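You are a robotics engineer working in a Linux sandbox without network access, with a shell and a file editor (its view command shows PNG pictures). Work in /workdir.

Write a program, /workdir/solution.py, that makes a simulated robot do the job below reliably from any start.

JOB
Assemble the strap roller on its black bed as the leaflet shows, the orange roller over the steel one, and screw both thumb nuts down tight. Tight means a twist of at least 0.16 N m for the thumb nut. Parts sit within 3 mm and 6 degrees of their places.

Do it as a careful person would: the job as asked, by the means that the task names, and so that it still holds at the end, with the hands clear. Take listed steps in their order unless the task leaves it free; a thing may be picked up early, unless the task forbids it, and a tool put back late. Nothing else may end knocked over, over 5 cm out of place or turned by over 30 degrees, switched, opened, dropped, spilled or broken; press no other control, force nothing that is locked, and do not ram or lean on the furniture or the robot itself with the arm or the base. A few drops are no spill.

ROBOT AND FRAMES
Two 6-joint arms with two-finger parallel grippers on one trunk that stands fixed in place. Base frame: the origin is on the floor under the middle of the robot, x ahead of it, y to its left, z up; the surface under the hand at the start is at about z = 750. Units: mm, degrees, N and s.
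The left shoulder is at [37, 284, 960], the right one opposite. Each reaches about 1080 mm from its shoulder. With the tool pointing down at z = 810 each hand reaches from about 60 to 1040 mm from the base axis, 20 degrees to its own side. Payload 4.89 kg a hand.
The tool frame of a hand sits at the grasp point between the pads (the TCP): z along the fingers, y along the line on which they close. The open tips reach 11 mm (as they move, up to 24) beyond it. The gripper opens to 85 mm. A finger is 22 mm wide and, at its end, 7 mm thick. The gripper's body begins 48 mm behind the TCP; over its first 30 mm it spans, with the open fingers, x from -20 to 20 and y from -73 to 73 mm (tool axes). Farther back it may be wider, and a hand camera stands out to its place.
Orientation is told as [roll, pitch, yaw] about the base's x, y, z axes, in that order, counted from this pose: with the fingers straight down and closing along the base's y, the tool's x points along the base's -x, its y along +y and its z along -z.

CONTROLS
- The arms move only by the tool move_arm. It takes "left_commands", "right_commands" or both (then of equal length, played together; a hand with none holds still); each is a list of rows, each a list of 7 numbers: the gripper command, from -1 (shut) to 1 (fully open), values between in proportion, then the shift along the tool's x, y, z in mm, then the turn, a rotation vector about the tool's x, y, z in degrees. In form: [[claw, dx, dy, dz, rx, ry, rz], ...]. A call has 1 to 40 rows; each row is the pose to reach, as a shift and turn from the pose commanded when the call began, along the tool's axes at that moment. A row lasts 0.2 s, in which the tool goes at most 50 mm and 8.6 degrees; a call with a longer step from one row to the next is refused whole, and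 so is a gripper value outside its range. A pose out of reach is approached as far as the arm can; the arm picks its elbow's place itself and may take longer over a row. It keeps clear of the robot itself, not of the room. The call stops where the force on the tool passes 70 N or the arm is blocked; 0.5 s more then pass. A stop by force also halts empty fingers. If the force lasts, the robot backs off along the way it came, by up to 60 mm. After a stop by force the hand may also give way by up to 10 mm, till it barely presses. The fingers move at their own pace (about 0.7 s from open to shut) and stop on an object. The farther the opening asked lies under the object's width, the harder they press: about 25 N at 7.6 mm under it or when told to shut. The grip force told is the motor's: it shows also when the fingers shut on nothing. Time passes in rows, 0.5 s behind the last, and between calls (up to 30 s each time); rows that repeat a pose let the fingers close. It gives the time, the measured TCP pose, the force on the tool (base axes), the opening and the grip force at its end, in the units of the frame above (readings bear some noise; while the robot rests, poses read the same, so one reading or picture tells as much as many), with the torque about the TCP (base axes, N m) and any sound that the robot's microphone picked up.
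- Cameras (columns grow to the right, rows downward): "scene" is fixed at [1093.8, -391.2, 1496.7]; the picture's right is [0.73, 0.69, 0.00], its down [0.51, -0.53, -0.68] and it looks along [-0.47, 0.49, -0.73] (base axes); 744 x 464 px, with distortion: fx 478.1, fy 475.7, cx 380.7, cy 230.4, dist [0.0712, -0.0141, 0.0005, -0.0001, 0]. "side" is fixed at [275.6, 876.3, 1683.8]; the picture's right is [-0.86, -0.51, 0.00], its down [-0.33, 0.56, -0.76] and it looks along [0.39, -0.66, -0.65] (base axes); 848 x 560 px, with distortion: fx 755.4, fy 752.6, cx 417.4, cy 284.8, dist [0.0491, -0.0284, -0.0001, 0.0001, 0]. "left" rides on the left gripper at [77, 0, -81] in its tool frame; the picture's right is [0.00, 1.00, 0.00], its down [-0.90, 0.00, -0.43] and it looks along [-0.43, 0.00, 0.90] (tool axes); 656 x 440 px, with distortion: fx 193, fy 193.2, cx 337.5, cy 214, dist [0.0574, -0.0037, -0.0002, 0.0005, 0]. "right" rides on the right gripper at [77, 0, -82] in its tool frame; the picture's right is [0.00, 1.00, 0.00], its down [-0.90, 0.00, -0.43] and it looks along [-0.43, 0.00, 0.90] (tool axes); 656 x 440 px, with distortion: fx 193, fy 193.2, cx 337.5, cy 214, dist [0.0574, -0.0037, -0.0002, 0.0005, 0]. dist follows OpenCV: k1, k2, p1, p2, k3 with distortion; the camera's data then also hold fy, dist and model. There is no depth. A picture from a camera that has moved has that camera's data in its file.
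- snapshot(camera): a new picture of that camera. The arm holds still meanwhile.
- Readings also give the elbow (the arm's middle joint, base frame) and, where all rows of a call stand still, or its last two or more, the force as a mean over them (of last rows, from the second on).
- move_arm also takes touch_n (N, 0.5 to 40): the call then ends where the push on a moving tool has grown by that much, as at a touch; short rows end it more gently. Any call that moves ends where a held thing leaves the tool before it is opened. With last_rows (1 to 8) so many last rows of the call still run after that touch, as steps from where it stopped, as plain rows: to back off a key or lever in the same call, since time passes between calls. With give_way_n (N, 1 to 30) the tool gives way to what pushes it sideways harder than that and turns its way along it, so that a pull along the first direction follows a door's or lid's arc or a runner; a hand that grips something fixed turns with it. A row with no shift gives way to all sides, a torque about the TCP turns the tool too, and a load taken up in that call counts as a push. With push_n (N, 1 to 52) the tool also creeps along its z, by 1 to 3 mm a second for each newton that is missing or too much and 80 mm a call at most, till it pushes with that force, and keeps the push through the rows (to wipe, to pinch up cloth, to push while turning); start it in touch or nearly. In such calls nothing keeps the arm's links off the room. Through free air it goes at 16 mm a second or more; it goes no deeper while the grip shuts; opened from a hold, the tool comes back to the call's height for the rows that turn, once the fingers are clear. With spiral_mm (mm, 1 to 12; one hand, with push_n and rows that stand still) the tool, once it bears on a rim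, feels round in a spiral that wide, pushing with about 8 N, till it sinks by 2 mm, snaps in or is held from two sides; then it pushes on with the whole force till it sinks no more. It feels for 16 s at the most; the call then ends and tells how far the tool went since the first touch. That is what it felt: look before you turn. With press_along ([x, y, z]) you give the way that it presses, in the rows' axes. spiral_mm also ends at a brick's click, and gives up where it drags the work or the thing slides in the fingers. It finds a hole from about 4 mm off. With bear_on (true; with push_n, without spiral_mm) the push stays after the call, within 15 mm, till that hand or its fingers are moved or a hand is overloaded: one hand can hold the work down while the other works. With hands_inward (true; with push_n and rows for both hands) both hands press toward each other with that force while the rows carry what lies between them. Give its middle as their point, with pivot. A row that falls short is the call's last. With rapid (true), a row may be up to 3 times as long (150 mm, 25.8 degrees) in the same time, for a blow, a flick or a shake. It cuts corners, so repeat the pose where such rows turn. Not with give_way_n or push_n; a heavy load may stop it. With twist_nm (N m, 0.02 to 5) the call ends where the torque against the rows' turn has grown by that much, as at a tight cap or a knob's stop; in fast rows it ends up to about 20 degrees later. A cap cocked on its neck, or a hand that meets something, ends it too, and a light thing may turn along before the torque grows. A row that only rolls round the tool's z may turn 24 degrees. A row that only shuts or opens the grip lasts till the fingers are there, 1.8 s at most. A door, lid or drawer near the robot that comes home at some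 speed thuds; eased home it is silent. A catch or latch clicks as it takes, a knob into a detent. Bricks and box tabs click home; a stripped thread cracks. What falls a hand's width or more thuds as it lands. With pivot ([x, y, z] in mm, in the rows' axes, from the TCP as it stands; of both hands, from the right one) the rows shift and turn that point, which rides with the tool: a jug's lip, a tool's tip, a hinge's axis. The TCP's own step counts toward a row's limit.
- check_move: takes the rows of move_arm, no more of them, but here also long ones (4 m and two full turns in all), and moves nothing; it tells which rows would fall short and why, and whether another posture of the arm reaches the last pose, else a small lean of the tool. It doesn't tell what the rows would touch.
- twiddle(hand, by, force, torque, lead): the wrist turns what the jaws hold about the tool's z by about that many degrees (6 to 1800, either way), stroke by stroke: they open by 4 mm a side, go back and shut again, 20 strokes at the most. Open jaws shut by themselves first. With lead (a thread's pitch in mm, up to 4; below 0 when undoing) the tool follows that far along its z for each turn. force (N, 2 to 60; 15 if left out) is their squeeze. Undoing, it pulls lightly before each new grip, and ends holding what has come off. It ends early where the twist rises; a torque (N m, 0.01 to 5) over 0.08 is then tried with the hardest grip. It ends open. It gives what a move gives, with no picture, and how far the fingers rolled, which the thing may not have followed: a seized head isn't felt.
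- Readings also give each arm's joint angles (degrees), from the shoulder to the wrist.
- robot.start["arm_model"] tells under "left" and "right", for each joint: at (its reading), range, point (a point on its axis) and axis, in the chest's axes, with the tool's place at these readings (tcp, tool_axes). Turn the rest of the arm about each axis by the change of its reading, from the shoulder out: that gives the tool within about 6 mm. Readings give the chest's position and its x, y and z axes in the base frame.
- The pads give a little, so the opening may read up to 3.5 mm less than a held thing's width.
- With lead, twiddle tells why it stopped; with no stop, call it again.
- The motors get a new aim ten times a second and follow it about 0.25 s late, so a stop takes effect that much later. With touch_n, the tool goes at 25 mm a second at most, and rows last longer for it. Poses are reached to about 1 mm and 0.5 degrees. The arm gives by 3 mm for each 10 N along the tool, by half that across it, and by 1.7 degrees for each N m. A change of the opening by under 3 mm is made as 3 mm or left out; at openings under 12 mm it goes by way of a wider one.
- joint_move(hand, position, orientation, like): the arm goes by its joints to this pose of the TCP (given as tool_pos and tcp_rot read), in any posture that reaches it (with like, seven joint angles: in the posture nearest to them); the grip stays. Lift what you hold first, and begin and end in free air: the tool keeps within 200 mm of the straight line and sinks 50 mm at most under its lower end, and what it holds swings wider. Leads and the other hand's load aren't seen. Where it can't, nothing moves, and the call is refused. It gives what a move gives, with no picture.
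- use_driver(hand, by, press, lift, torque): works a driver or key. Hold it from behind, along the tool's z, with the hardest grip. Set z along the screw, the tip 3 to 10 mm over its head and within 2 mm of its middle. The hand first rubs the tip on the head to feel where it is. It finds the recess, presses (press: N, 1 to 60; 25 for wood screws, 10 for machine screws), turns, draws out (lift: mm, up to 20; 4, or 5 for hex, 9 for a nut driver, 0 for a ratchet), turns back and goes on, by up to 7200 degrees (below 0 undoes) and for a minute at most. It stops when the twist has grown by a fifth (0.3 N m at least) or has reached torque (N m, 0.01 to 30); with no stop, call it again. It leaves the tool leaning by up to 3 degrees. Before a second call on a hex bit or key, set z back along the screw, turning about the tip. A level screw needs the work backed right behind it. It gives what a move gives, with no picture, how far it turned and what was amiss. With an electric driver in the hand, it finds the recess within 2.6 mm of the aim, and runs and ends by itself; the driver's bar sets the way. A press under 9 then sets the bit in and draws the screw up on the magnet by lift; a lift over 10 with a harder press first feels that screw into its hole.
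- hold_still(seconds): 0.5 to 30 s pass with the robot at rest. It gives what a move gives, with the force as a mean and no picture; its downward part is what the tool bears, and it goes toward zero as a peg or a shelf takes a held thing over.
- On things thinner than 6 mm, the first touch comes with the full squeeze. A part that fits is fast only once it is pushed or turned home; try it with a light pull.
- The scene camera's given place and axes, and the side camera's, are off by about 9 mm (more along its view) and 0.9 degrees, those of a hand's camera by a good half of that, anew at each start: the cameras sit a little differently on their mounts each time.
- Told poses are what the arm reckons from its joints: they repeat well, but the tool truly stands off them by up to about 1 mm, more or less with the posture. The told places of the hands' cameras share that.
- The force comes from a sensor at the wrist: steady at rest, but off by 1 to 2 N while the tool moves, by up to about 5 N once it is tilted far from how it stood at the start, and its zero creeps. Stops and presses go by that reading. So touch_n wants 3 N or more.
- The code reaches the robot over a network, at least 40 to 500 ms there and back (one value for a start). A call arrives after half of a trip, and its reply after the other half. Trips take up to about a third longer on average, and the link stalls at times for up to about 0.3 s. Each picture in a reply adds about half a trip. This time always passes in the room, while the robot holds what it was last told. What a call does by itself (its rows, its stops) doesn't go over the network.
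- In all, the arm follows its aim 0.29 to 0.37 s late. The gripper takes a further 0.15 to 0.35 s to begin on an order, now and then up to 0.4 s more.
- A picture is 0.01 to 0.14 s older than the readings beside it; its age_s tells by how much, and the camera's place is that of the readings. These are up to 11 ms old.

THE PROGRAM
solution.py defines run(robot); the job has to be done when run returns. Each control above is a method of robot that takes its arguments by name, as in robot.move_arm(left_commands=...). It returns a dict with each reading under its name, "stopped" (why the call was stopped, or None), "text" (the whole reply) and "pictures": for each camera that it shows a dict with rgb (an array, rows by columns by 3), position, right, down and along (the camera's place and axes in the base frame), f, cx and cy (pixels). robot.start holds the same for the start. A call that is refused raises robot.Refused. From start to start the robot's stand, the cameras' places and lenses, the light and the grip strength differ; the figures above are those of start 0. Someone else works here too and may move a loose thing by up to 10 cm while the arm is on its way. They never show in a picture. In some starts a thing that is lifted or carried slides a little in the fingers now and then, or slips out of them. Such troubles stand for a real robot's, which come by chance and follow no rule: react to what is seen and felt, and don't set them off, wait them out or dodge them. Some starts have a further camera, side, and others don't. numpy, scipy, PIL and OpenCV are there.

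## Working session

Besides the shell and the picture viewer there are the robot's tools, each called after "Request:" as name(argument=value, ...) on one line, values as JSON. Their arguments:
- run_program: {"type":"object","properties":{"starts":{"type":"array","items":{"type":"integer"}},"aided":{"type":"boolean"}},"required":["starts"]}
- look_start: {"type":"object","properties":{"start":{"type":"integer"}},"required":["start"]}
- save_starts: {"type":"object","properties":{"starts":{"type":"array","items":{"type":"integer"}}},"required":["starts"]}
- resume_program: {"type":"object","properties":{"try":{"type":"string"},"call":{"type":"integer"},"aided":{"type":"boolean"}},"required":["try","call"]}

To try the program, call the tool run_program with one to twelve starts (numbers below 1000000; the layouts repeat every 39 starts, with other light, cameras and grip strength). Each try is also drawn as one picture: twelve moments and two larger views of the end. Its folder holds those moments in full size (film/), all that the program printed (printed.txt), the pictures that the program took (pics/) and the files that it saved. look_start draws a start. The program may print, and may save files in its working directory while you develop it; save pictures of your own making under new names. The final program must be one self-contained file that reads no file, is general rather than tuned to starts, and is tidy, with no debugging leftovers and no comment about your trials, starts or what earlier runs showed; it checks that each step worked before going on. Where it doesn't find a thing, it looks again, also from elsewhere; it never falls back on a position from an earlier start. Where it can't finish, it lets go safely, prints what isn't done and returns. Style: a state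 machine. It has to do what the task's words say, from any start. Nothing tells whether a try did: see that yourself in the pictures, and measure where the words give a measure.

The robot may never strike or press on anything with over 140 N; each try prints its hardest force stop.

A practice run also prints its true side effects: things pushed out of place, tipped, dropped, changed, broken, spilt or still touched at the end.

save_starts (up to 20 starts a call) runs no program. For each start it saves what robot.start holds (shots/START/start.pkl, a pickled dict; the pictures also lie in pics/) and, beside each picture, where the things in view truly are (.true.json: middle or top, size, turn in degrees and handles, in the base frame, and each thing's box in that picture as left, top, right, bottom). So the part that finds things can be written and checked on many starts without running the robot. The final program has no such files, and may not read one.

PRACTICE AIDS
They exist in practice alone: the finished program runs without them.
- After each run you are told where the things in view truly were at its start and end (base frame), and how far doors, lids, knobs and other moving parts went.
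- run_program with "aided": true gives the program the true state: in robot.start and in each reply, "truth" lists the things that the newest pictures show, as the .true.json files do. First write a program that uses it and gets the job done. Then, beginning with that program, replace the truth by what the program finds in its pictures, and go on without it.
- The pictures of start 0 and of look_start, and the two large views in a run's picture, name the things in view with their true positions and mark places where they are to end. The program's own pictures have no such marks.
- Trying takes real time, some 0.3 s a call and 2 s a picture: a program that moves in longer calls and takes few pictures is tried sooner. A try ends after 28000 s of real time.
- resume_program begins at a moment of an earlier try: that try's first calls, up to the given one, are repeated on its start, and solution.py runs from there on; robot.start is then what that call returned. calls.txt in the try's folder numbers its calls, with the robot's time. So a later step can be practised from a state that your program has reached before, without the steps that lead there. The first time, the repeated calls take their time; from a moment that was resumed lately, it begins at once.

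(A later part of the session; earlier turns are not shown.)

```bash
cd /workdir && ls && ls src dev && wc -l src/*.py && cat build.sh
```

```text
build.sh
dev
pics
runs
shots
solution.py
src
src_v1
src_v2
src_v3
start0
v
dev:
base.py
ed.py
geo.py
lib.py
meas.pkl
measure.py
mont.py
show.sh
showshots.py
t1.py
t10.py
t11.py
t12.py
t13.py
t14.py
t15.py
t16.py
t17.py
t18.py
t2.py
t3.py
t4.py
t5.py
t6.py
t7.py
t8.py
t9.py
trace.py
x1.py
x2.py

src:
p1_geo.py
p2_models.py
p3_vision.py
p4_hand.py
p5_plan.py
p6_room.py
p7_job.py
  198 src/p1_geo.py
  284 src/p2_models.py
  410 src/p3_vision.py
  198 src/p4_hand.py
  277 src/p5_plan.py
  223 src/p6_room.py
  354 src/p7_job.py
 1944 total
#!/bin/bash
# build.sh [dev [extra.py]]
cd /workdir; cat src/p[0-9]*.py > solution.py
if [ "$1" = dev ]; then cat dev/trace.py >> solution.py; [ -n "$2" ] && cat "$2" >> solution.py; fi
python3 -c "exec(open('solution.py').read())" && wc -l solution.py
```

```bash
cd /workdir && cat src/p1_geo.py src/p2_models.py
```

```text
"""Assembles the strap roller in the leaflet's order and tightens its thumb nuts.

The hand cameras are calibrated on the bed, and every part is found by matching the edges of its model to their
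pictures. Hand, grip and path are planned for reach and clearance. A state machine picks each part, measures it in
the fingers, lowers it by touch, checks its seat, and searches for it again if it was moved or lost.
Lengths are in mm, angles in degrees unless they are part of a twist, and poses are 4 x 4 matrices.
"""
from dataclasses import dataclass, field
from functools import lru_cache
from itertools import product

import cv2
import numpy as np
from scipy.linalg import eigh
from scipy.spatial.transform import Rotation

X, Y, Z = np.eye(3)
SIGNS = np.array(list(product((1, -1), repeat=3)))


# ---------------------------------------------------------------- geometry

def pose(p=(0, 0, 0), turn=None):
    """A 4 x 4 pose from a place and a rotation matrix."""
    m = np.eye(4)
    m[:3, 3] = p
    if turn is not None:
        m[:3, :3] = turn
    return m


def about(axis, degrees):
    return cv2.Rodrigues(np.asarray(axis, float) * np.radians(degrees))[0]


def inverse(m):
    return pose(-m[:3, :3].T @ m[:3, 3], m[:3, :3].T)


def apply(m, points):
    return np.asarray(points, float) @ m[:3, :3].T + m[:3, 3]


def rotvec(turn):
    return Rotation.from_matrix(turn).as_rotvec()


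def nudged(m, twist):
    """The pose shifted and turned about its own origin, along the outer axes."""
    return pose(m[:3, 3] + twist[:3], cv2.Rodrigues(np.array(twist[3:], float))[0] @ m[:3, :3])


def difference(m, start):
    return np.r_[m[:3, 3] - start[:3, 3], rotvec(m[:3, :3] @ start[:3, :3].T)]


def unit(v):
    v = np.asarray(v, float)
    return v / np.maximum(np.linalg.norm(v, axis=-1, keepdims=True), 1e-9)


def within(points, xs, ys):
    return (points[:, 0] > xs[0]) & (points[:, 0] < xs[1]) & (points[:, 1] > ys[0]) & (points[:, 1] < ys[1])


class Boxes:
    """A body as a union of turned boxes."""

    def __init__(self, items=()):
        items = list(items)
        self.middle = np.array([i[0] for i in items], float).reshape(-1, 3)
        self.axes = np.array([i[1] for i in items], float).reshape(-1, 3, 3)
        self.half = np.array([i[2] for i in items], float).reshape(-1, 3)

    @staticmethod
    def of(middle, axes, half):
        boxes = Boxes()
        boxes.middle, boxes.axes, boxes.half = middle, axes, half
        return boxes

    @staticmethod
    def join(bodies):
        bodies = [Boxes(), *bodies]
        return Boxes.of(*(np.concatenate([getattr(b, k) for b in bodies]) for k in ("middle", "axes", "half")))

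    def at(self, m):
        return Boxes.of(apply(m, self.middle), m[:3, :3] @ self.axes, self.half)

    def first_hit(self, eye, points, margin=0.0):
        """At what multiple of the way from the eye to each point the first box, grown by the margin, is met."""
        start = np.einsum("bi,bij->bj", eye - self.middle, self.axes)[:, None]
        step = (points - eye) @ self.axes
        step[np.abs(step) < 1e-6] = 1e-6
        half = np.maximum(self.half + margin, 0.01)[:, None]
        middle, spread = -start / step, half / np.abs(step)
        enter, leave = (middle - spread).max(2), (middle + spread).min(2)
        return np.where((enter < leave) & (enter > 0), enter, np.inf).min(0, initial=np.inf)

    def hides(self, eye, points, margin):
        return self.first_hit(eye, points, margin) < 1

    def gap(self, other, limit=25.0):
        """A lower bound of the distance between two bodies, up to the limit."""
        apart = other.middle[None] - self.middle[:, None]
        extent = [(np.abs(b.axes) * b.half[:, None]).sum(2) for b in (self, other)]
        i, j = np.nonzero((np.abs(apart) - extent[0][:, None] - extent[1][None]).max(2) < limit)
        if not len(i):
            return limit
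        a, b = self.axes[i].transpose(0, 2, 1), other.axes[j].transpose(0, 2, 1)
        crossed = np.cross(a[:, :, None], b[:, None]).reshape(-1, 9, 3)
        lines = np.concatenate([a, b, unit(crossed)], 1)
        gaps = (np.abs(lines @ apart[i, j][:, :, None]) - np.abs(lines @ self.axes[i]) @ self.half[i][:, :, None]
                - np.abs(lines @ other.axes[j]) @ other.half[j][:, :, None])[:, :, 0]
        gaps[:, 6:][np.linalg.norm(crossed, axis=2) < 1e-3] = -1e3
        return min(limit, gaps.max(1).min())


def block(xs, ys, zs):
    spans = np.sort(np.array([xs, ys, zs], float))
    return spans.mean(1), np.eye(3), (spans[:, 1] - spans[:, 0]) / 2


def circle(radius, x=0.0, y=0.0, corners=36):
    angles = (np.arange(corners) + 0.5) * 2 * np.pi / corners
    return np.c_[x + radius * np.cos(angles), y + radius * np.sin(angles)]


def rounded(xs, ys, radii):
    """A rectangle's outline with rounded corners, anticlockwise from the corner at the highest x and y."""
    outline = []
    for k, radius in enumerate(np.broadcast_to(radii, 4)):
        sx, sy = ((1, 1), (-1, 1), (-1, -1), (1, -1))[k]
        angles = np.radians(90 * k + np.linspace(0, 90, 7 if radius else 1))
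        outline.append(np.c_[xs[sx > 0] + radius * (np.cos(angles) - sx), ys[sy > 0] + radius * (np.sin(angles) - sy)])
    return np.vstack(outline)


class Shape:
    """What a thing looks like: sampled edges with the normals of their two faces, and boxes that fill it."""

    def __init__(self, spacing=2.0):
        self.spacing, self.lines, self.blocks = spacing, [], []

    def line(self, a, b, face, other_face, smooth=False):
        a, b = np.array(a, float), np.array(b, float)
        length = np.linalg.norm(b - a)
        count = max(1, int(round(length / self.spacing + 0.013)))
        for share in (np.arange(count) + 0.5) / count:
            self.lines.append(np.r_[a + share * (b - a), unit(b - a), face, other_face, smooth, length / count])

    def rim(self, outline, z, up, closed=True):
        for a, b in zip(outline, np.roll(outline, -1, 0) if closed else outline[1:]):
            self.line([*a, z], [*b, z], up * Z, unit([b[1] - a[1], a[0] - b[0], 0]))

    def posts(self, outline, z0, z1, top_outline=None):
        sides = unit(np.c_[(np.roll(outline, -1, 0) - outline)[:, ::-1] * [1, -1], np.zeros(len(outline))])
        tops = outline if top_outline is None else top_outline
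        for corner, top, side, before in zip(outline, tops, sides, np.roll(sides, 1, 0)):
            self.line([*corner, z0], [*top, z1], side, before, smooth=side @ before > 0.8)

    def prism(self, outline, z0, z1):
        self.rim(outline, z0, -1)
        self.rim(outline, z1, 1)
        self.posts(outline, z0, z1)

    def fill(self, xs, ys, zs, radius=0.0):
        xs, ys, cut = np.sort(xs), np.sort(ys), np.array([radius, -radius]) * 0.6
        self.blocks.append(block(xs, ys + cut, zs))
        if radius:
            self.blocks.append(block(xs + cut, ys, zs))

    def fill_round(self, radius, zs, x=0.0, y=0.0, boxes=6):
        half = [radius, radius * np.tan(np.pi / 2 / boxes), (zs[1] - zs[0]) / 2]
        for k in range(boxes):
            self.blocks.append((np.array([x, y, np.mean(zs)]), about(Z, 180 * k / boxes), half))

    def done(self, frame=np.eye(4)):
        lines, turn = np.array(self.lines).reshape(-1, 14), frame[:3, :3].T
        self.points = apply(frame, lines[:, :3])
        self.along, self.face, self.other_face = lines[:, 3:6] @ turn, lines[:, 6:9] @ turn, lines[:, 9:12] @ turn
        self.smooth, self.length = lines[:, 12] > 0, lines[:, 13]
        self.body = Boxes(self.blocks).at(frame)
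        self.core = np.average(self.body.middle, 0, self.body.half.prod(1))
        return self

    def seen_from(self, eye):
        """The edge samples that show from a place in the shape's frame."""
        rays = eye - self.points
        one, other = (rays * self.face).sum(1) > 0, (rays * self.other_face).sum(1) > 0
        index = np.nonzero(np.where(self.smooth, one ^ other, one | other))[0]
        return index[~self.body.hides(eye, self.points[index], -0.7)]

    @lru_cache(maxsize=None)
    def outline_from(self, direction):
        """A few dozen samples, spread evenly over the edges that show from afar in a direction."""
        index = self.seen_from(260 * unit(direction))
        lengths = np.cumsum(self.length[index] * np.linalg.norm(np.cross(self.along[index], unit(direction)), axis=1))
        return index[np.searchsorted(lengths, (np.arange(48) + 0.5) / 48 * lengths[-1])]


# ---------------------------------------------------------------- the kit

TABLE_Z = 750.0
BOARD_THICK, BED_TOP, STUD_TOP = 24.0, 25.0, 144.0
BOARD_X, BOARD_Y = (-75.0, 84.5), (-425.0, 195.0)
BED_X, BED_Y = (-47.7, 47.7), (-81.7, 81.7)
STUD_X, STUD_Y = 12.0, 61.0


def bed_shape():
    """The origin lies on the board, under the middle of the bed."""
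    shape = Shape(4.0)
    outline = rounded(BED_X, BED_Y, 7)
    shape.rim(outline, BED_TOP - 0.65, 1)
    shape.rim(outline, 0.9, -1)
    shape.fill(BED_X, BED_Y, (0, BED_TOP))
    shape.spacing = 3.0
    for side in (1, -1):
        stud, tip = circle(4, STUD_X, side * STUD_Y), circle(3, STUD_X, side * STUD_Y, 12)
        shape.posts(stud, BED_TOP + 4, STUD_TOP - 2.5)
        shape.rim(tip, STUD_TOP - 0.2, 1)
        shape.fill_round(4, (BED_TOP, STUD_TOP), STUD_X, side * STUD_Y, 4)
        for x, y in ((STUD_X, 45 * side), (-30, 15 * side)):
            shape.fill((x - 3, x + 3), (y - 3, y + 3), (BED_TOP, BED_TOP + 12))
    return shape.done()


def sheet_block(depths, heights):
    """A slab of the leaflet, which leans back from the front edge of its stand."""
    sheet = pose([79.5, -75, 25], about(Y, 36.1))
    middle, _, half = block(depths, (-212, 212), heights)
    return apply(sheet, middle), sheet[:3, :3], half


def board_shape():
    """The project board in the bed's frame, with the table, the parts' cradles and the leaflet on its stand."""
    shape = Shape(8.0)
    shape.rim(rounded(BOARD_X, BOARD_Y, 0), 0, 1)
    shape.fill(BOARD_X, BOARD_Y, (-BOARD_THICK, 0))
    shape.fill((-900, 900), (-1200, 1200), (-100, -BOARD_THICK))
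    for side in (1, -1):
        for x in (-3, 57):
            ys = -235 + side * np.array([37.0, 47.0])
            shape.fill((x - 14, x + 14), ys, (0, 11))
            shape.fill((x - 14, x - 8), ys, (0, 22))
            shape.fill((x + 8, x + 14), ys, (0, 22))
        shape.fill((-72, -38), -245 + side * np.array([37.0, 47.0]), (0, 7))
    shape.fill((85, 270), (-295, 145), (-BOARD_THICK, 25))
    shape.blocks += [sheet_block((8, 16), (0, 30)), sheet_block((0, 12), (30, 330))]   # its lower edge can be eased back
    return shape.done()


def cheek_shape():
    shape = Shape()
    outline = rounded((-20.9, 20.9), (-16.9, 16.9), (12, 12, 0, 0))
    slot = [[-7.6, -16.9], [-7.6, -4.5], [7.6, -4.5], [7.6, -16.9]]
    shape.rim(outline, -36.9, -1)
    shape.posts(outline, -36.9, 36.8)
    shape.rim(np.vstack([outline[:-1], slot, outline[-1:]]), 36.8, 1)
    shape.rim(circle(4.6, 0, 7, 16)[::-1], 36.8, 1)
    shape.rim(circle(4.6, 0, 7, 16)[::-1], -36.9, -1)
    shape.line([-7.6, -16.9, -18], [7.6, -16.9, -18], -Y, Z)
    for side in (1, -1):
        shape.line([7.6 * side, -16.9, -18], [7.6 * side, -16.9, 36.8], -Y, -side * X)
        shape.fill((7.6 * side, 21 * side), (-17, 8), (-37, 37))
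    shape.fill((-13, 13), (-4.5, 17), (-37, 37))
    shape.fill((-17.5, 17.5), (-4.5, 13.5), (-37, 37))
    shape.fill((-21, 21), (-17, 0), (-37, -18))
    return shape.done()


def roller_shape():
    shape = Shape()
    shape.prism(circle(15, corners=48), -35, 35)
    shape.fill_round(15, (-35, 35))
    shape.fill_round(7, (-48.5, 48.5), boxes=3)
    for side in (1, -1):
        shape.posts(circle(7), 35 * side, 48 * side)
        shape.rim(circle(7, corners=20), 48 * side, side)
    return shape.done(pose(turn=about(X, 90)))


def pad_shape():
    shape = Shape(1.5)
    shape.prism(rounded((-6.8, 6.8), (-5.3, 5.3), 0), -13.85, 13.85)
    shape.fill((-7, 7), (-5.5, 5.5), (-14, 14))
    return shape.done()


def bridge_shape():
    shape = Shape(2.5)
    shape.prism(rounded((-11.8, 11.8), (-73.8, 73.8), 5.8), -5.9, 5.9)
    shape.fill((-12, 12), (-74, 74), (-6, 6), 5)
    for side, up in product((1, -1), repeat=2):
        shape.rim(circle(5, 0, STUD_Y * side, 16)[::-1], 5.9 * up, up)
    return shape.done()


def nut_shape():
    shape = Shape()
    shape.prism(circle(15, corners=12), -3, 8.4)
    shape.rim(circle(9, corners=24), -8.4, -1)
    shape.posts(circle(9, corners=24), -8.4, -3)
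    shape.rim(circle(4.2, corners=16)[::-1], 8.4, 1)
    shape.rim(circle(4.2, corners=16)[::-1], -8.4, -1)
    shape.fill_round(14.5, (-3, 8.5))
    shape.fill_round(9, (-8.5, -3), boxes=4)
    return shape.done()


def guide_shape():
    shape = Shape()
    outline = rounded((-12.8, 12.8), (-25.8, 25.8), 2.8)
    shape.rim(outline, -23.4, -1)
    shape.posts(outline, -23.4, 23.3)
    shape.fill((-13, 13), (-26, 26), (-23.5, 16.3), 2.5)
    for side in (1, -1):
        shape.rim(side * rounded((-12.8, 12.8), (11.1, 25.8), (2.8, 2.8, 0, 0)), 23.3, 1)
        shape.rim(circle(3.5, 0, 15 * side, 12)[::-1], -23.4, -1)
        shape.line([12.8 * side, -11.1, 16.3], [12.8 * side, 11.1, 16.3], side * X, Z)
        shape.fill((-13, 13), (11.1 * side, 26 * side), (0, 23.5), 2.5)
        for end in (1, -1):
            shape.line([12.8 * side, 11.1 * end, 16.3], [12.8 * side, 11.1 * end, 23.3], side * X, -end * Y)
    return shape.done()


@dataclass(eq=False)
class Jaw:
    """Two opposite faces of a part that the fingers can close on."""
    axis: np.ndarray
    between: tuple         # the block whose sides they are
    points: tuple = ()     # the preferred points to grip
    passes: tuple = ()     # and the lengths by which the tips pass them

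    @property
    def width(self):
        return 2 * self.between[2] @ self.axis


@dataclass(eq=False)
class Kind:
    """A sort of part, with the origin in its middle and z up as it is mounted."""
    shape: Shape
    colour: str
    rests: list = field(default_factory=list)   # (turn, height of the origin, turn about the vertical that repeats it)
    alike: list = field(default_factory=list)   # turns that leave it the same
    jaws: list = field(default_factory=list)
    swing: float = 180.0                        # how far a grip may lean about the closing axis


def centred(*half):
    return block(*((-h, h) for h in half))


LEVEL = np.eye(3)
HALF_TURNS = [LEVEL, about(Z, 180), about(X, 180), about(Y, 180)]
ROLLER = dict(shape=roller_shape(), rests=[(LEVEL, 19.0, 180), (LEVEL, 15.0, 180)], swing=30.0,
              alike=[about(Y, a) @ h for a in range(0, 360, 6) for h in HALF_TURNS[:2]],
              jaws=[Jaw(X, centred(15, 35, 2), [(0, 0, 0), (0, 12, 0), (0, -12, 0), (0, 24, 0), (0, -24, 0)], (10, 7)),
                    Jaw(Y, block((-8, 8), (-35, 35), (8, 15)), [(0, 0, 15)], (6.5,))])
BED = Kind(bed_shape(), "black", [(LEVEL, 0.0, 360)])
BOARD = Kind(board_shape(), "")
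LEAFLET_EDGE = Boxes([sheet_block((0, 12), (0, 40))])
STEEL, RUBBER = Kind(colour="grey", **ROLLER), Kind(colour="orange", **ROLLER)
CHEEK = Kind(cheek_shape(), "green",
             [(LEVEL, 37.0, 360), (about(X, 90), 17.0, 360), (about(X, -90), 17.0, 360), (about(Y, 90), 21.0, 360),
              (about(Y, -90), 21.0, 360), (about(X, 180), 37.0, 360)], [LEVEL],
             [Jaw(X, block((-21, 21), (-17, 5), (-37, 37)), [(0, -4, 20), (0, -4, 0), (0, -4, -20)], (14, 4)),
              Jaw(Y, centred(10, 17, 37), [(0, 0, 20), (0, 0, 0), (0, 0, -20)], (14, 4)), Jaw(Z, centred(19, 15, 37))])
PAD = Kind(pad_shape(), "brass", [(LEVEL, 14.0, 180), (about(X, 90), 5.5, 180), (about(Y, 90), 7.0, 180)], HALF_TURNS,
           [Jaw(X, centred(7, 5.5, 14), [(0, 0, 6), (0, 0, 0)], (6, 3)), Jaw(Y, centred(7, 5.5, 14)), Jaw(Z, centred(7, 5.5, 14))])
BRIDGE = Kind(bridge_shape(), "grey", [(LEVEL, 14.0, 180), (LEVEL, 6.0, 180), (about(Y, 90), 12.0, 180)], HALF_TURNS,
              [Jaw(X, centred(12, 56, 6), [(0, 0, 0), (0, 18, 0), (0, -18, 0)], (9, 4)), Jaw(Z, centred(12, 56, 6))])
NUT = Kind(nut_shape(), "brass", [(LEVEL, 8.5, 30), (about(X, 180), 8.5, 30), (about(X, 90), 14.5, 360)],
           [about(Z, a) for a in range(0, 360, 30)],
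           [Jaw(X, block((-14.5, 14.5), (-4, 4), (-3, 8.5)), [(0, 0, 2.5)], (8.5, 4)), Jaw(Z, centred(7, 7, 8.5))])
GUIDE = Kind(guide_shape(), "blue",
             [(LEVEL, 23.5, 180), (about(Y, 90), 13.0, 360), (about(X, 90), 26.0, 360), (about(X, 180), 23.5, 180)],
             HALF_TURNS[:2], [Jaw(Y, centred(11, 26, 23.5), [(0, 0, 8), (0, 0, -6)], (14, 7)),
                              Jaw(X, block((-13, 13), (-24, 24), (-23.5, 16)), [(0, 0, 4)], (10, 6))])


@dataclass(eq=False)
class Step:
    """One part's place in the leaflet."""
    name: str
    kind: Kind
    seat: np.ndarray       # in the bed's frame
    entry: float           # how far above the seat it first meets its guides
    last_rim: float        # how far above the seat it passes the last edge that can catch it
    slots: tuple = ()      # the sides of the cheeks whose slots guide it


CHEEK_STEPS = {1: Step("left cheek", CHEEK, pose([STUD_X, 54, 62]), 119, 12),
               -1: Step("right cheek", CHEEK, pose([STUD_X, -54, 62], about(Z, 180)), 119, 12)}
FIRST_NUT = Step("left thumb nut", NUT, pose([STUD_X, STUD_Y, 136.5]), 16, 15)
STEPS = [
    *CHEEK_STEPS.values(),
    Step("steel roller", STEEL, pose([STUD_X, 0, 51]), 63, 53, (1, -1)),
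    Step("orange roller", RUBBER, pose([STUD_X, 0, 81]), 33, 23, (1, -1)),
    Step("left pressure pad", PAD, pose([STUD_X, 43, 102]), 11, 10, (1,)),
    Step("right pressure pad", PAD, pose([STUD_X, -43, 102]), 11, 10, (-1,)),
    Step("bridge bar", BRIDGE, pose([STUD_X, 0, 122]), 28, 8.5),
    FIRST_NUT,
    Step("right thumb nut", NUT, pose([STUD_X, -STUD_Y, 136.5]), 16, 15),
    FIRST_NUT,   # once more, since the second nut may have taken load off it
    Step("strap guide", GUIDE, pose([-30, 0, 48.5]), 12, 10),
]
PITCH, THREAD_START = 1.25, 8.0   # a nut meets the thread this far above its seat


@dataclass(eq=False)
class Thing:
    """Something in the room. Its pose is told in the frame of what carries it, and is None while it is missing."""
    kind: Kind
    pose: np.ndarray = None
    holder: object = None      # the hand that holds it
    base: object = None        # the bed, once it is mounted
    step: Step = None
    last_seen: np.ndarray = None

    def frame(self, tool=None):
        if self.holder:
            return self.holder.tool if tool is None else tool
        return self.base.pose if self.base else np.eye(4)

    def place(self, tool=None):
        return self.frame(tool) @ self.pose

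    def hand_over(self, holder=None, base=None):
        place = self.place()
        if self.holder:
            self.holder.held = None
        if holder:
            holder.held = self
        self.holder, self.base = holder, base
        self.pose = inverse(self.frame()) @ place

    def go_missing(self):
        self.hand_over()
        self.last_seen, self.pose, self.step = self.pose, None, None


def bodies(things):
    return Boxes.join([t.kind.shape.body.at(t.place()) for t in things if t.pose is not None and t.holder is None])


# ---------------------------------------------------------------- the robot's shape

FULL_OPENING = 85.0
DOWN = np.diag([-1.0, 1.0, -1.0])
UPPER_ARM, FOREARM, SIDE_OFFSET, WRIST_OFFSET, HAND_LENGTH = 425.0, 392.0, 134.0, 100.0, 242.0


def tip_length(opening):
    """How far the finger tips reach beyond the TCP."""
    return np.sqrt(57.5 ** 2 - (opening / 2 - 5.5) ** 2) - 33.0


def beam(a, b, across, half_width, half_thickness):
    a, b = np.array(a, float), np.array(b, float)
    along = unit(b - a)
    return ((a + b) / 2, np.column_stack([across, np.cross(along, across), along]),
            [half_width, half_thickness, np.linalg.norm(b - a) / 2])


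@lru_cache(maxsize=None)
def hand_body(opening, camera=True):
    """The gripper in its tool frame."""
    tip, half, shut = tip_length(opening), opening / 2, 1 - opening / FULL_OPENING
    blocks = [block((-20, 20), (-22, 22), (-62, -48)), block((-20, 20), (-45, 45), (-100, -62)),
              block((-38, 38), (-38, 38), (-290, -95)), block((-60, -35), (-24, 24), (-132, -78))]
    for s in (1, -1):
        blocks += [block((-11, 11), (s * half, s * (half + 7.5)), (tip - 38, tip)),
                   beam((0, s * (half + 5), tip - 6), (0, s * (half + 27), tip - 49), X, 9, 4),
                   block((-13.5, 13.5), (s * (half + 1), s * (half + 16)), (tip - 50, tip - 35)),
                   beam((0, s * (half + 8), tip - 40), (0, s * (half + 28), tip - 52), X, 13.5, 7),
                   beam((0, s * (half + 25), tip - 46), (0, s * (62 - 7 * shut), 24 * shut - 93), X, 14, 7.5),
                   beam((0, s * 13, -77), (0, s * (half + 7.7), tip - 40), X, 19.5, 6.5)]
    if camera:
        blocks += [(np.array([83.0, 0, -94]), about(Y, -25.5), [17, 17, 17]), block((35, 80), (-8, 8), (-130, -95))]
    return Boxes(blocks)
```

```bash
cd /workdir && cat src/p3_vision.py
```

```text
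# ---------------------------------------------------------------- seeing

ARM_ERROR = np.array([0.6, 0.6, 0.5, 0.002, 0.002, 0.002])
MOUNT_ERROR = np.array([5, 5, 6, 0.012, 0.012, 0.012])
ON_A_SURFACE = np.array([8, 8, 0.3, 0.002, 0.002, 0.2])
ANY_WAY = np.array([6, 6, 6, 0.15, 0.15, 0.15])
FINE = (1.5, 1.0, 0.8, 0.7, 0.6)
DIRECTIONS = 8
EDGE_TRUST = 60.0    # a thing's edges in one picture weigh at most as much as this many samples
BLOOM = 0.5          # pixels by which a full contrast shifts an edge toward its dark side


def camera_pose(picture):
    u, _, v = np.linalg.svd(np.column_stack([picture["right"], picture["down"], picture["along"]]))
    return pose(picture["position"], u @ v)


def ramp(values, low, high):
    return np.clip((values - low) / (high - low), 0, 1)


def colour_share(rgb, colour):
    """How well pixels fit a part's colour, from 0 to 1, in light from deep shade to glare."""
    r, g, b = np.moveaxis(rgb, -1, 0)
    top = np.maximum(np.maximum(r, g), b) + 10
    if colour == "green":
        return ramp((g - r) / top, 0.0, 0.12) * ramp((g - b) / top, -0.04, 0.02)
    if colour == "blue":
        return ramp((b - r) / top, 0.1, 0.3) * ramp((b - g) / top, -0.04, 0.03)
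    if colour == "orange":
        return ramp((r - b) / top, 0.25, 0.45) * ramp((r - g) / (r - b + 10).clip(1), 0.3, 0.45)
    if colour == "brass":
        return (ramp((r - b) / top, 0.25, 0.5) * ramp((r - g) / (r - b + 10).clip(1), 0.55, 0.42)
                * ramp((r - g) / top, -0.12, -0.03))
    grey = ramp((top - 10 - np.minimum(np.minimum(r, g), b)) / top, 0.6, 0.4)
    return grey * ramp(top, 230, 170) if colour == "black" else grey


class View:
    """A picture of a hand's camera. Its fix is the twist from the told pose of the tool to the true one."""

    def __init__(self, hand, picture):
        self.hand, self.opening = hand, round(hand.opening)
        self.image = cv2.GaussianBlur(picture["rgb"].astype(np.float32), (0, 0), 0.7)
        self.focal = np.array([picture["f"], picture.get("fy", picture["f"])])
        self.centre = np.array([picture["cx"], picture["cy"]])
        self.distortion = np.array(picture.get("dist", np.zeros(5)), float)
        self.told, self.fix = hand.tool, np.zeros(6)
        self.maps = {}

    @property
    def tool(self):
        return nudged(self.told, self.fix)

    @property
    def camera(self):
        return self.tool @ self.hand.mount

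    def project(self, points):
        """Pixels of points, their derivatives by the points, and which of them lie well inside the picture."""
        camera = self.camera
        local = (points - camera[:3, 3]) @ camera[:3, :3]
        depth = np.maximum(local[:, 2:], 1.0)
        flat = local[:, :2] / depth
        x, y = flat.T
        k1, k2, p1, p2, k3 = self.distortion
        r = np.minimum(x * x + y * y, 4.0)
        swell = 1 + r * (k1 + r * (k2 + r * k3))
        skew = np.c_[2 * p1 * x * y + p2 * (r + 2 * x * x), p1 * (r + 2 * y * y) + 2 * p2 * x * y]
        pixels = (flat * swell[:, None] + skew) * self.focal + self.centre
        slope = (camera[:3, :2].T - flat[:, :, None] * camera[:3, 2]) * (self.focal * swell[:, None] / depth)[:, :, None]
        inside = (depth[:, 0] > 20) & (r < 2.5) & ((pixels > 8) & (pixels < np.array(self.image.shape[1::-1]) - 8)).all(1)
        return pixels, slope, inside

    def sample(self, pixels):
        pixels = pixels.astype(np.float32)
        return cv2.remap(self.image, pixels[..., 0], pixels[..., 1], cv2.INTER_CUBIC, borderMode=cv2.BORDER_REPLICATE)

    def showing(self, thing, scene):
        """The thing's edge samples that this picture shows, and their share of those that face the camera."""
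        place, eye, shape = thing.place(self.tool), self.camera[:3, 3], thing.kind.shape
        facing = shape.seen_from(apply(inverse(place), eye))
        points = apply(place, shape.points[facing])
        inside = self.project(points)[2] & (np.linalg.norm(points - eye, axis=1) < 650)
        index, points = facing[inside], points[inside]
        screens = [hand_body(self.opening, False).at(self.tool)]
        for other in scene:
            if other is not thing and other.pose is not None and other.holder in (None, self.hand):
                screens.append(other.kind.shape.body.at(other.place(self.tool)))
        index = index[~Boxes.join(screens).hides(eye, points, 0.8)]
        return index, len(index) / max(len(facing), 1)

    def match(self, thing, index, width):
        """Looks for edges across the thing's samples: their points, pixel gradients, offsets, support and lengths."""
        place, shape = thing.place(self.tool), thing.kind.shape
        points = apply(place, shape.points[index])
        pixels, slope, _ = self.project(points)
        along = (slope @ (shape.along[index] @ place[:3, :3].T)[:, :, None])[:, :, 0]
        length = np.minimum(np.linalg.norm(along, axis=1) * shape.length[index], 4.0)
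        along = unit(along)
        across = along[:, ::-1] * [1, -1]
        steps = np.arange(-int(5 * width) - 4, int(5 * width) + 5) / 2
        line = pixels[:, None] + across[:, None] * steps[:, None]
        before, middle, after = (self.sample(line + shift * along[:, None]) for shift in (-1, 0, 1))
        profile = (before + middle + after) / 3
        rise = np.linalg.norm(profile[:, 2:] - profile[:, :-2], axis=2)
        sideways = np.linalg.norm(after - before, axis=2)[:, 2:-2] / 2
        left, peak, right = rise[:, :-2], rise[:, 1:-1], rise[:, 2:]
        found = (peak > left) & (peak >= right)
        offsets = steps[2:-2] + found * 0.25 * (left - right) / np.minimum(left - 2 * peak + right, -1e-6)
        bright = profile.mean(2) + 10
        offsets = offsets + BLOOM * (bright[:, 4:] - bright[:, :-4]) / (bright[:, 4:] + bright[:, :-4])
        strength = np.maximum(peak - 1.5 * sideways, 0) * 160 / (profile[:, 2:-2].max(2) + 60)
        weights = found * strength / (strength + 10) * np.exp(-offsets ** 2 / (2 * width ** 2))
        support = weights.sum(1)
        offset = (weights * offsets).sum(1) / (support + 1e-9)
        return points, (across[:, None] @ slope)[:, 0], offset, support, length

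    def colour_fit(self, thing, index):
        """How well the faces next to the thing's samples have its colour."""
        place, shape = thing.place(self.tool), thing.kind.shape
        rays = unit(apply(inverse(place), self.camera[:3, 3]) - shape.points[index])
        faces = np.where(((rays * shape.face[index]).sum(1) < (rays * shape.other_face[index]).sum(1))[:, None],
                         shape.face[index], shape.other_face[index])
        pixels = self.project(apply(place, shape.points[index] - 2.5 * faces))[0]
        return colour_share(self.sample(pixels[None])[0], thing.kind.colour).mean()


def fit(views, scene, free, widths=FINE, calibrate=False):
    """Moves the free things, each within its spread, until the models' edges lie on those of the pictures.

    To calibrate, it also moves the cameras on their mounts and the tool in each view.
    """
    used = [t for t in scene if t.pose is not None and (t in free or t.base in free)]
    hands = list({id(v.hand): v.hand for v in views}.values()) if calibrate else []
    moving = views if calibrate else []
    column = {id(item): 6 * k for k, item in enumerate([*hands, *moving, *free])}
    starts = {thing: thing.pose for thing in free}
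    spread = np.concatenate([MOUNT_ERROR] * len(hands) + [ARM_ERROR] * len(moving) + list(free.values()))
    for turn, width in enumerate(widths):
        if turn % 3 == 0:
            shown = [(v, t, v.showing(t, scene)[0]) for v in views for t in used if t.holder in (None, v.hand)]
        errors = [h.mount_error for h in hands] + [v.fix for v in moving] + [difference(t.pose, starts[t]) for t in free]
        normal, pull = np.diag(spread ** -2.0), -np.concatenate(errors) / spread ** 2
        for view, thing, index in shown:
            if len(index) < 4:
                continue
            points, gradient, offset, support, length = view.match(thing, index, width)
            weight = support / (support + 0.15) * length / 3
            weight /= (1 + weight.sum() / EDGE_TRUST) * max(width, 0.7) ** 2

            def lever(frame, axes=LEVEL):
                return np.c_[gradient @ axes, np.cross(points - frame[:3, 3], gradient) @ axes]

            terms = {id(t): lever(t.place(view.tool), t.frame(view.tool)[:3, :3]) for t in (thing, thing.base) if t in free}
            if calibrate:
                terms.update({id(view): -lever(view.tool), id(view.hand): -lever(view.camera, view.camera[:3, :3])})
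            rows = np.hstack(list(terms.values()))
            at = np.concatenate([column[key] + np.arange(6) for key in terms])
            normal[np.ix_(at, at)] += rows.T @ (rows * weight[:, None])
            pull[at] += rows.T @ (weight * offset)
        change = iter(np.linalg.solve(normal, pull).reshape(-1, 6))
        for hand in hands:
            hand.mount_error = hand.mount_error + next(change)
        for view in moving:
            view.fix = view.fix + next(change)
        for thing in free:
            thing.pose = nudged(thing.pose, next(change))


def balanced_mean(values, weights, directions):
    """Halfway between the mean of the values and their mean in the direction where they are lowest."""
    mean = np.average(values, weights=weights)
    floor = 0.04 * weights.sum() * np.eye(3)
    found, whole = (directions.T @ (directions * w[:, None]) for w in (weights * values, weights))
    return (mean + eigh(found + mean * floor, whole + floor, eigvals_only=True)[0]) / 2


def evidence(thing, views, scene, least_share=0.2):
    """How well the pictures bear out the pose of a thing and all it carries, from 0 to 1; None if they hide it."""
    scores, weights = [], []
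    for view, piece in product(views, [thing] + [t for t in scene if t.base is thing]):
        index, share = view.showing(piece, scene)
        if share > least_share and len(index) >= 12:
            _, gradient, _, support, length = view.match(piece, index, 0.8)
            edges = balanced_mean(support / (support + 0.15), length, unit(gradient))
            scores.append(edges * (0.4 + 0.6 * min(1.0, view.colour_fit(piece, index) / 0.6)))
            weights.append(length.sum() * share)
    return np.average(scores, weights=weights) if scores else None


def search_maps(view):
    """The picture without distortion, and per direction how near each pixel is to an edge that runs that way."""
    if not view.maps:
        lens = np.array([[view.focal[0], 0, view.centre[0]], [0, view.focal[1], view.centre[1]], [0, 0, 1]])
        image = cv2.undistort(view.image, lens, view.distortion)
        dx, dy = (cv2.Sobel(image, cv2.CV_32F, *order) / 8 for order in ((1, 0), (0, 1)))
        cos, sin = (dx * dx - dy * dy).sum(2), (2 * dx * dy).sum(2)
        energy = np.hypot(cos, sin) + 1e-6
        strength = np.sqrt(energy) * 160 / (image.max(2) + 60)
        strength = strength ** 2 / (strength ** 2 + 8 ** 2)
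        layers = []
        for angle in np.arange(DIRECTIONS) * 2 * np.pi / DIRECTIONS:
            layer = strength * ramp((cos * np.cos(angle) + sin * np.sin(angle)) / energy, 0.45, 0.9)
            layers.append(cv2.GaussianBlur(cv2.dilate(layer.astype(np.float32), np.ones((2, 2))), (0, 0), 0.7))
        view.maps = {"image": image, "edges": np.array(layers)}
    return view.maps


def pinhole_cells(view, points, shifts):
    """Flat pixel numbers in the search maps for all points under all shifts; 0 where they leave the picture."""
    camera = view.camera
    lens = np.array([[view.focal[0], 0, view.centre[0] + 0.5], [0, view.focal[1], view.centre[1] + 0.5], [0, 0, 1]])
    to_pixels = camera[:3, :3] @ lens.T
    base, moved = ((points - camera[:3, 3]) @ to_pixels).astype(np.float32), (shifts @ to_pixels).astype(np.float32)
    scale = 1 / np.maximum(moved[:, None, 2] + base[:, 2], 10)
    u, v = (((moved[:, None, k] + base[:, k]) * scale).astype(np.int32) for k in (0, 1))
    rows, columns = view.image.shape[:2]
    return np.where((u > 0) & (u < columns) & (v > 0) & (v < rows), v * columns + u, 0)


def covered(view, things):
    """The pixels of the search maps that the hand and the given things take up."""
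    mask = np.zeros(view.image.shape[:2], np.uint8)
    boxes = Boxes.join([hand_body(view.opening, False).at(view.tool), bodies(things)])
    for middle, axes, half in zip(boxes.middle, boxes.axes, boxes.half):
        local = apply(inverse(view.camera), middle + (SIGNS * (half + 0.5)) @ axes.T)
        if local[:, 2].min() > 5:
            corners = local[:, :2] / local[:, 2:] * view.focal + view.centre
            cv2.fillConvexPoly(mask, cv2.convexHull(np.round(corners).astype(np.int32)), 1)
    mask[0, 0] = 1
    return mask.astype(bool)


def candidates(kind, views, known, spots, turns, count):
    """The poses that match the pictures best, coarsely, among all the given spots and (turn, offset) pairs."""
    shape, layers = kind.shape, []
    likely, seen = np.zeros(len(spots)), np.zeros(len(spots))
    for view in views:
        maps, hidden = search_maps(view), covered(view, known)
        colour = colour_share(maps["image"], kind.colour).astype(np.float32)
        layers.append((view, np.where(hidden, 0.3, maps["edges"]).astype(np.float32).ravel(),
                       np.where(hidden, 0.4, colour).ravel()))
        cells = pinhole_cells(view, np.array([turn @ shape.core + offset for turn, offset in (turns[0], turns[-1])]), spots)
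        near = cv2.dilate(cv2.blur(colour * ~hidden, (3, 3)), np.ones((5, 5))).ravel()
        likely += near[cells].max(1)
        seen += ~hidden.ravel()[cells].all(1)
    spots = spots[(seen > 0) & (likely > 0.3 * seen)]
    tiles = np.unique(np.floor(spots / 70), axis=0, return_inverse=True)[1].ravel()
    results = []
    for tile in np.unique(tiles):
        group = spots[tiles == tile]
        centre = group.mean(0)
        nearest = sorted((layer for layer in layers if layer[0].project(centre[None])[2][0]),
                         key=lambda layer: np.linalg.norm(layer[0].camera[:3, 3] - centre))[:3]
        for turn, offset in turns if nearest else []:
            place, total, weight = pose(centre + offset, turn), 0.0, 0.0
            for view, edges, colour in nearest:
                eye = view.camera[:3, 3]
                index = shape.outline_from(tuple(np.round(unit(apply(inverse(place), eye)) * 8)))
                points = apply(place, shape.points[index])
                along = (view.project(points)[1] @ (shape.along[index] @ turn.T)[:, :, None])[:, :, 0]
                layer = np.round(np.arctan2(-along[:, 0], along[:, 1]) * DIRECTIONS / np.pi).astype(int) % DIRECTIONS
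                inner = apply(place, (shape.points[index[::3]] + shape.core) / 2)
                cells = pinhole_cells(view, np.vstack([points, inner]), group - centre)
                score = edges[cells[:, :len(index)] + layer * colour.size].mean(1)
                closeness = np.linalg.norm(eye - centre) ** -2
                total = total + closeness * score * (0.4 + 0.6 * colour[cells[:, len(index):]].mean(1))
                weight += closeness
            best = np.argmax(total)
            results.append((total[best] / weight, pose(group[best] + offset, turn)))
    return distinct(kind, [place for _, place in sorted(results, key=lambda result: -result[0])], count, 6.0)


def distinct(kind, places, count, apart):
    """The first few of the poses that differ from those before them."""
    chosen = []
    for place in places:
        if len(chosen) < count and all(mismatch(kind, place, other) > apart for other in chosen):
            chosen.append(place)
    return chosen


class SlantSearch:
    """Finds a part that lies at any slant, on or against known things, by many short climbs from random poses."""

    def __init__(self, kind, views, known):
        self.shape, self.random = kind.shape, np.random.default_rng(0)
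        self.maps = [(view, *self.prepare(view, kind, known)) for view in views]

    @staticmethod
    def prepare(view, kind, known):
        """Per pixel: the nearness of edges that no known thing explains, the colour's fit, and the depth in sight."""
        maps, camera = search_maps(view), view.camera
        rows, columns = view.image.shape[:2]
        pixels = np.stack(np.meshgrid(np.arange(1.5, columns, 4), np.arange(1.5, rows, 4)), -1)
        rays = np.dstack([(pixels - view.centre) / view.focal, np.ones(pixels.shape[:2])]).reshape(-1, 3)
        screens = Boxes.join([hand_body(view.opening, False).at(view.tool), bodies(known)])
        depth = screens.first_hit(camera[:3, 3], apply(camera, rays), -0.5).reshape(pixels.shape[:2])
        explained = np.zeros(rows * columns, np.uint8)
        for thing in known:
            points = apply(thing.place(), thing.kind.shape.points[view.showing(thing, known)[0]])
            explained[pinhole_cells(view, points, np.zeros((1, 3)))] = 1
        explained = cv2.dilate(explained.reshape(rows, columns), np.ones((3, 3)))
        edges = np.where(explained, np.minimum(maps["edges"], 0.35), maps["edges"]).astype(np.float32)
        for layer in edges:
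            for _ in range(6):
                layer[:] = np.maximum(layer, 0.8 * cv2.dilate(layer, np.ones((3, 3))))
        return (edges.ravel(), colour_share(maps["image"], kind.colour).astype(np.float32).ravel(),
                cv2.resize(depth.clip(0, 2000), (columns, rows), interpolation=cv2.INTER_NEAREST).ravel())

    @staticmethod
    def look_up(view, depth, local):
        """The pixel numbers of points in the camera's frame, and which of the points are in sight."""
        rows, columns = view.image.shape[:2]
        scale = 1 / np.maximum(local[..., 2], 10)
        u, v = ((local[..., k] * scale * float(view.focal[k]) + float(view.centre[k] + 0.5)).astype(np.int32) for k in (0, 1))
        inside = (u > 0) & (u < columns) & (v > 0) & (v < rows)
        cells = (v * columns + u) * inside
        return cells, inside & (local[..., 2] < depth.take(cells) + 4)

    def scores(self, turns, places):
        """How well the pictures show the part's edges and colour in each of the poses."""
        shape, total = self.shape, 0.0
        for view, edges, colour, depth in self.maps:
            axes, offsets = view.camera[:3, :3], places - view.camera[:3, 3]
            toward = np.round(-4 * unit((offsets[:, None] @ turns)[:, 0]))
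            _, first, which = np.unique(toward @ [1, 9, 81], return_index=True, return_inverse=True)
            index = np.array([shape.outline_from(tuple(direction)) for direction in toward[first]])
            inner = 0.75 * shape.points[index[:, ::2]] + 0.25 * shape.core
            to_camera, middles = np.float32(turns.transpose(0, 2, 1) @ axes), np.float32(offsets @ axes)[:, None]
            points, along, inner = (np.float32(table)[which] @ to_camera for table in (shape.points[index], shape.along[index], inner))
            points += middles
            du, dv = (along[..., k] * points[..., 2] - points[..., k] * along[..., 2] for k in (0, 1))
            layer = np.round(np.arctan2(-du, dv) * (DIRECTIONS / np.pi)).astype(np.int32) % DIRECTIONS
            cells, seen = self.look_up(view, depth, points)
            score = np.where(seen, edges.take(cells + layer * colour.size), 0.35).mean(1)
            cells, seen = self.look_up(view, depth, inner + middles)
            total = total + score * (0.2 + 0.8 * np.where(seen, colour.take(cells), 0.5).mean(1))
        return total

    def promising(self, spots):
        """The spots that show the part's colour where they are in sight."""
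        fits, sights = 0.0, 0.0
        for view, _, colour, depth in self.maps:
            cells, seen = self.look_up(view, depth, apply(inverse(view.camera), spots))
            near = cv2.dilate(cv2.blur(colour.reshape(view.image.shape[:2]), (3, 3)), np.ones((3, 3))).ravel()
            fits, sights = fits + near[cells] * seen, sights + seen
        return spots[(sights > 1) & (fits > 0.5 * sights)]

    def climb(self, spots):
        """The best poses that are reached from among the spots; the best comes first."""
        spots, turns, places = self.promising(spots), [], []
        for _ in range(min(40, 2 * len(spots))):
            turns.append(Rotation.random(4000, self.random).as_matrix())
            places.append(self.random.choice(spots, 4000))
        if not turns:
            return []
        scores, turns, places = map(np.concatenate, (list(map(self.scores, turns, places)), turns, places))
        arms = np.array([np.linalg.norm(np.cross(self.shape.points, axis), axis=1).max() for axis in LEVEL])
        for climbers, stride in ((1000, 6.0), (500, 4.0), (250, 3.0), (100, 2.0)):
            kept = np.argsort(-scores)[:climbers]
            turns, places, scores = turns[kept], places[kept], scores[kept]
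            parents = np.arange(4000) % climbers
            for _ in range(12):
                steps = self.random.normal(size=(4000, 6)) * self.random.uniform(0.3, stride, (4000, 1))
                tried = turns[parents] @ Rotation.from_rotvec(steps[:, 3:] / arms).as_matrix(), places[parents] + steps[:, :3]
                reached = self.scores(*tried)
                best = reached.reshape(-1, climbers).argmax(0) * climbers + np.arange(climbers)
                best = best[reached[best] > scores]
                for old, new in zip((turns, places, scores), (*tried, reached)):
                    old[parents[best]] = new[best]
        return [pose(places[k], turns[k]) for k in np.argsort(-scores)]


def nearest_alike(kind, place, turn):
    """The same pose of a symmetric part, told with the axes that are nearest to the given ones."""
    options = place[:3, :3] @ np.array(kind.alike or [LEVEL])
    return pose(place[:3, 3], options[np.argmax((options * turn).sum((1, 2)))])


def mismatch(kind, place, other):
    """The largest distance between matching points of a part in two poses."""
    points = kind.shape.points[::15]
    place = nearest_alike(kind, place, other[:3, :3])
    return np.linalg.norm(apply(place, points) - apply(other, points), axis=1).max()


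def resting_turns(kind, rests, frame):
    """(turn, offset) pairs for all headings of the given ways to rest."""
    step = np.degrees(3.5 / np.linalg.norm(kind.shape.points[:, :2], axis=1).max())
    return [(about(Z, heading) @ frame[:3, :3] @ turn, height * Z) for turn, height, period in rests
            for heading in np.linspace(0, period, int(np.ceil(period / min(step, 15))), endpoint=False)]


def grid(xs, ys, step):
    return np.array([(x, y, 0.0) for x in np.arange(xs[0], xs[1] + 0.1, step) for y in np.arange(ys[0], ys[1] + 0.1, step)])


def best_pose(thing, places, views, scene, spread):
    """Refines each pose against the pictures, and returns the best with its evidence. The thing keeps its own pose."""
    kept, best = thing.pose, (0.0, None)
    for place in places:
        thing.pose = place
        fit(views, scene, {thing: spread}, (2.5, 1.8, 1.3, 1.0, 0.8, 0.7))
        best = max(best, (evidence(thing, views, scene) or 0.0, thing.pose), key=lambda result: result[0])
    thing.pose = kept
    return best
```

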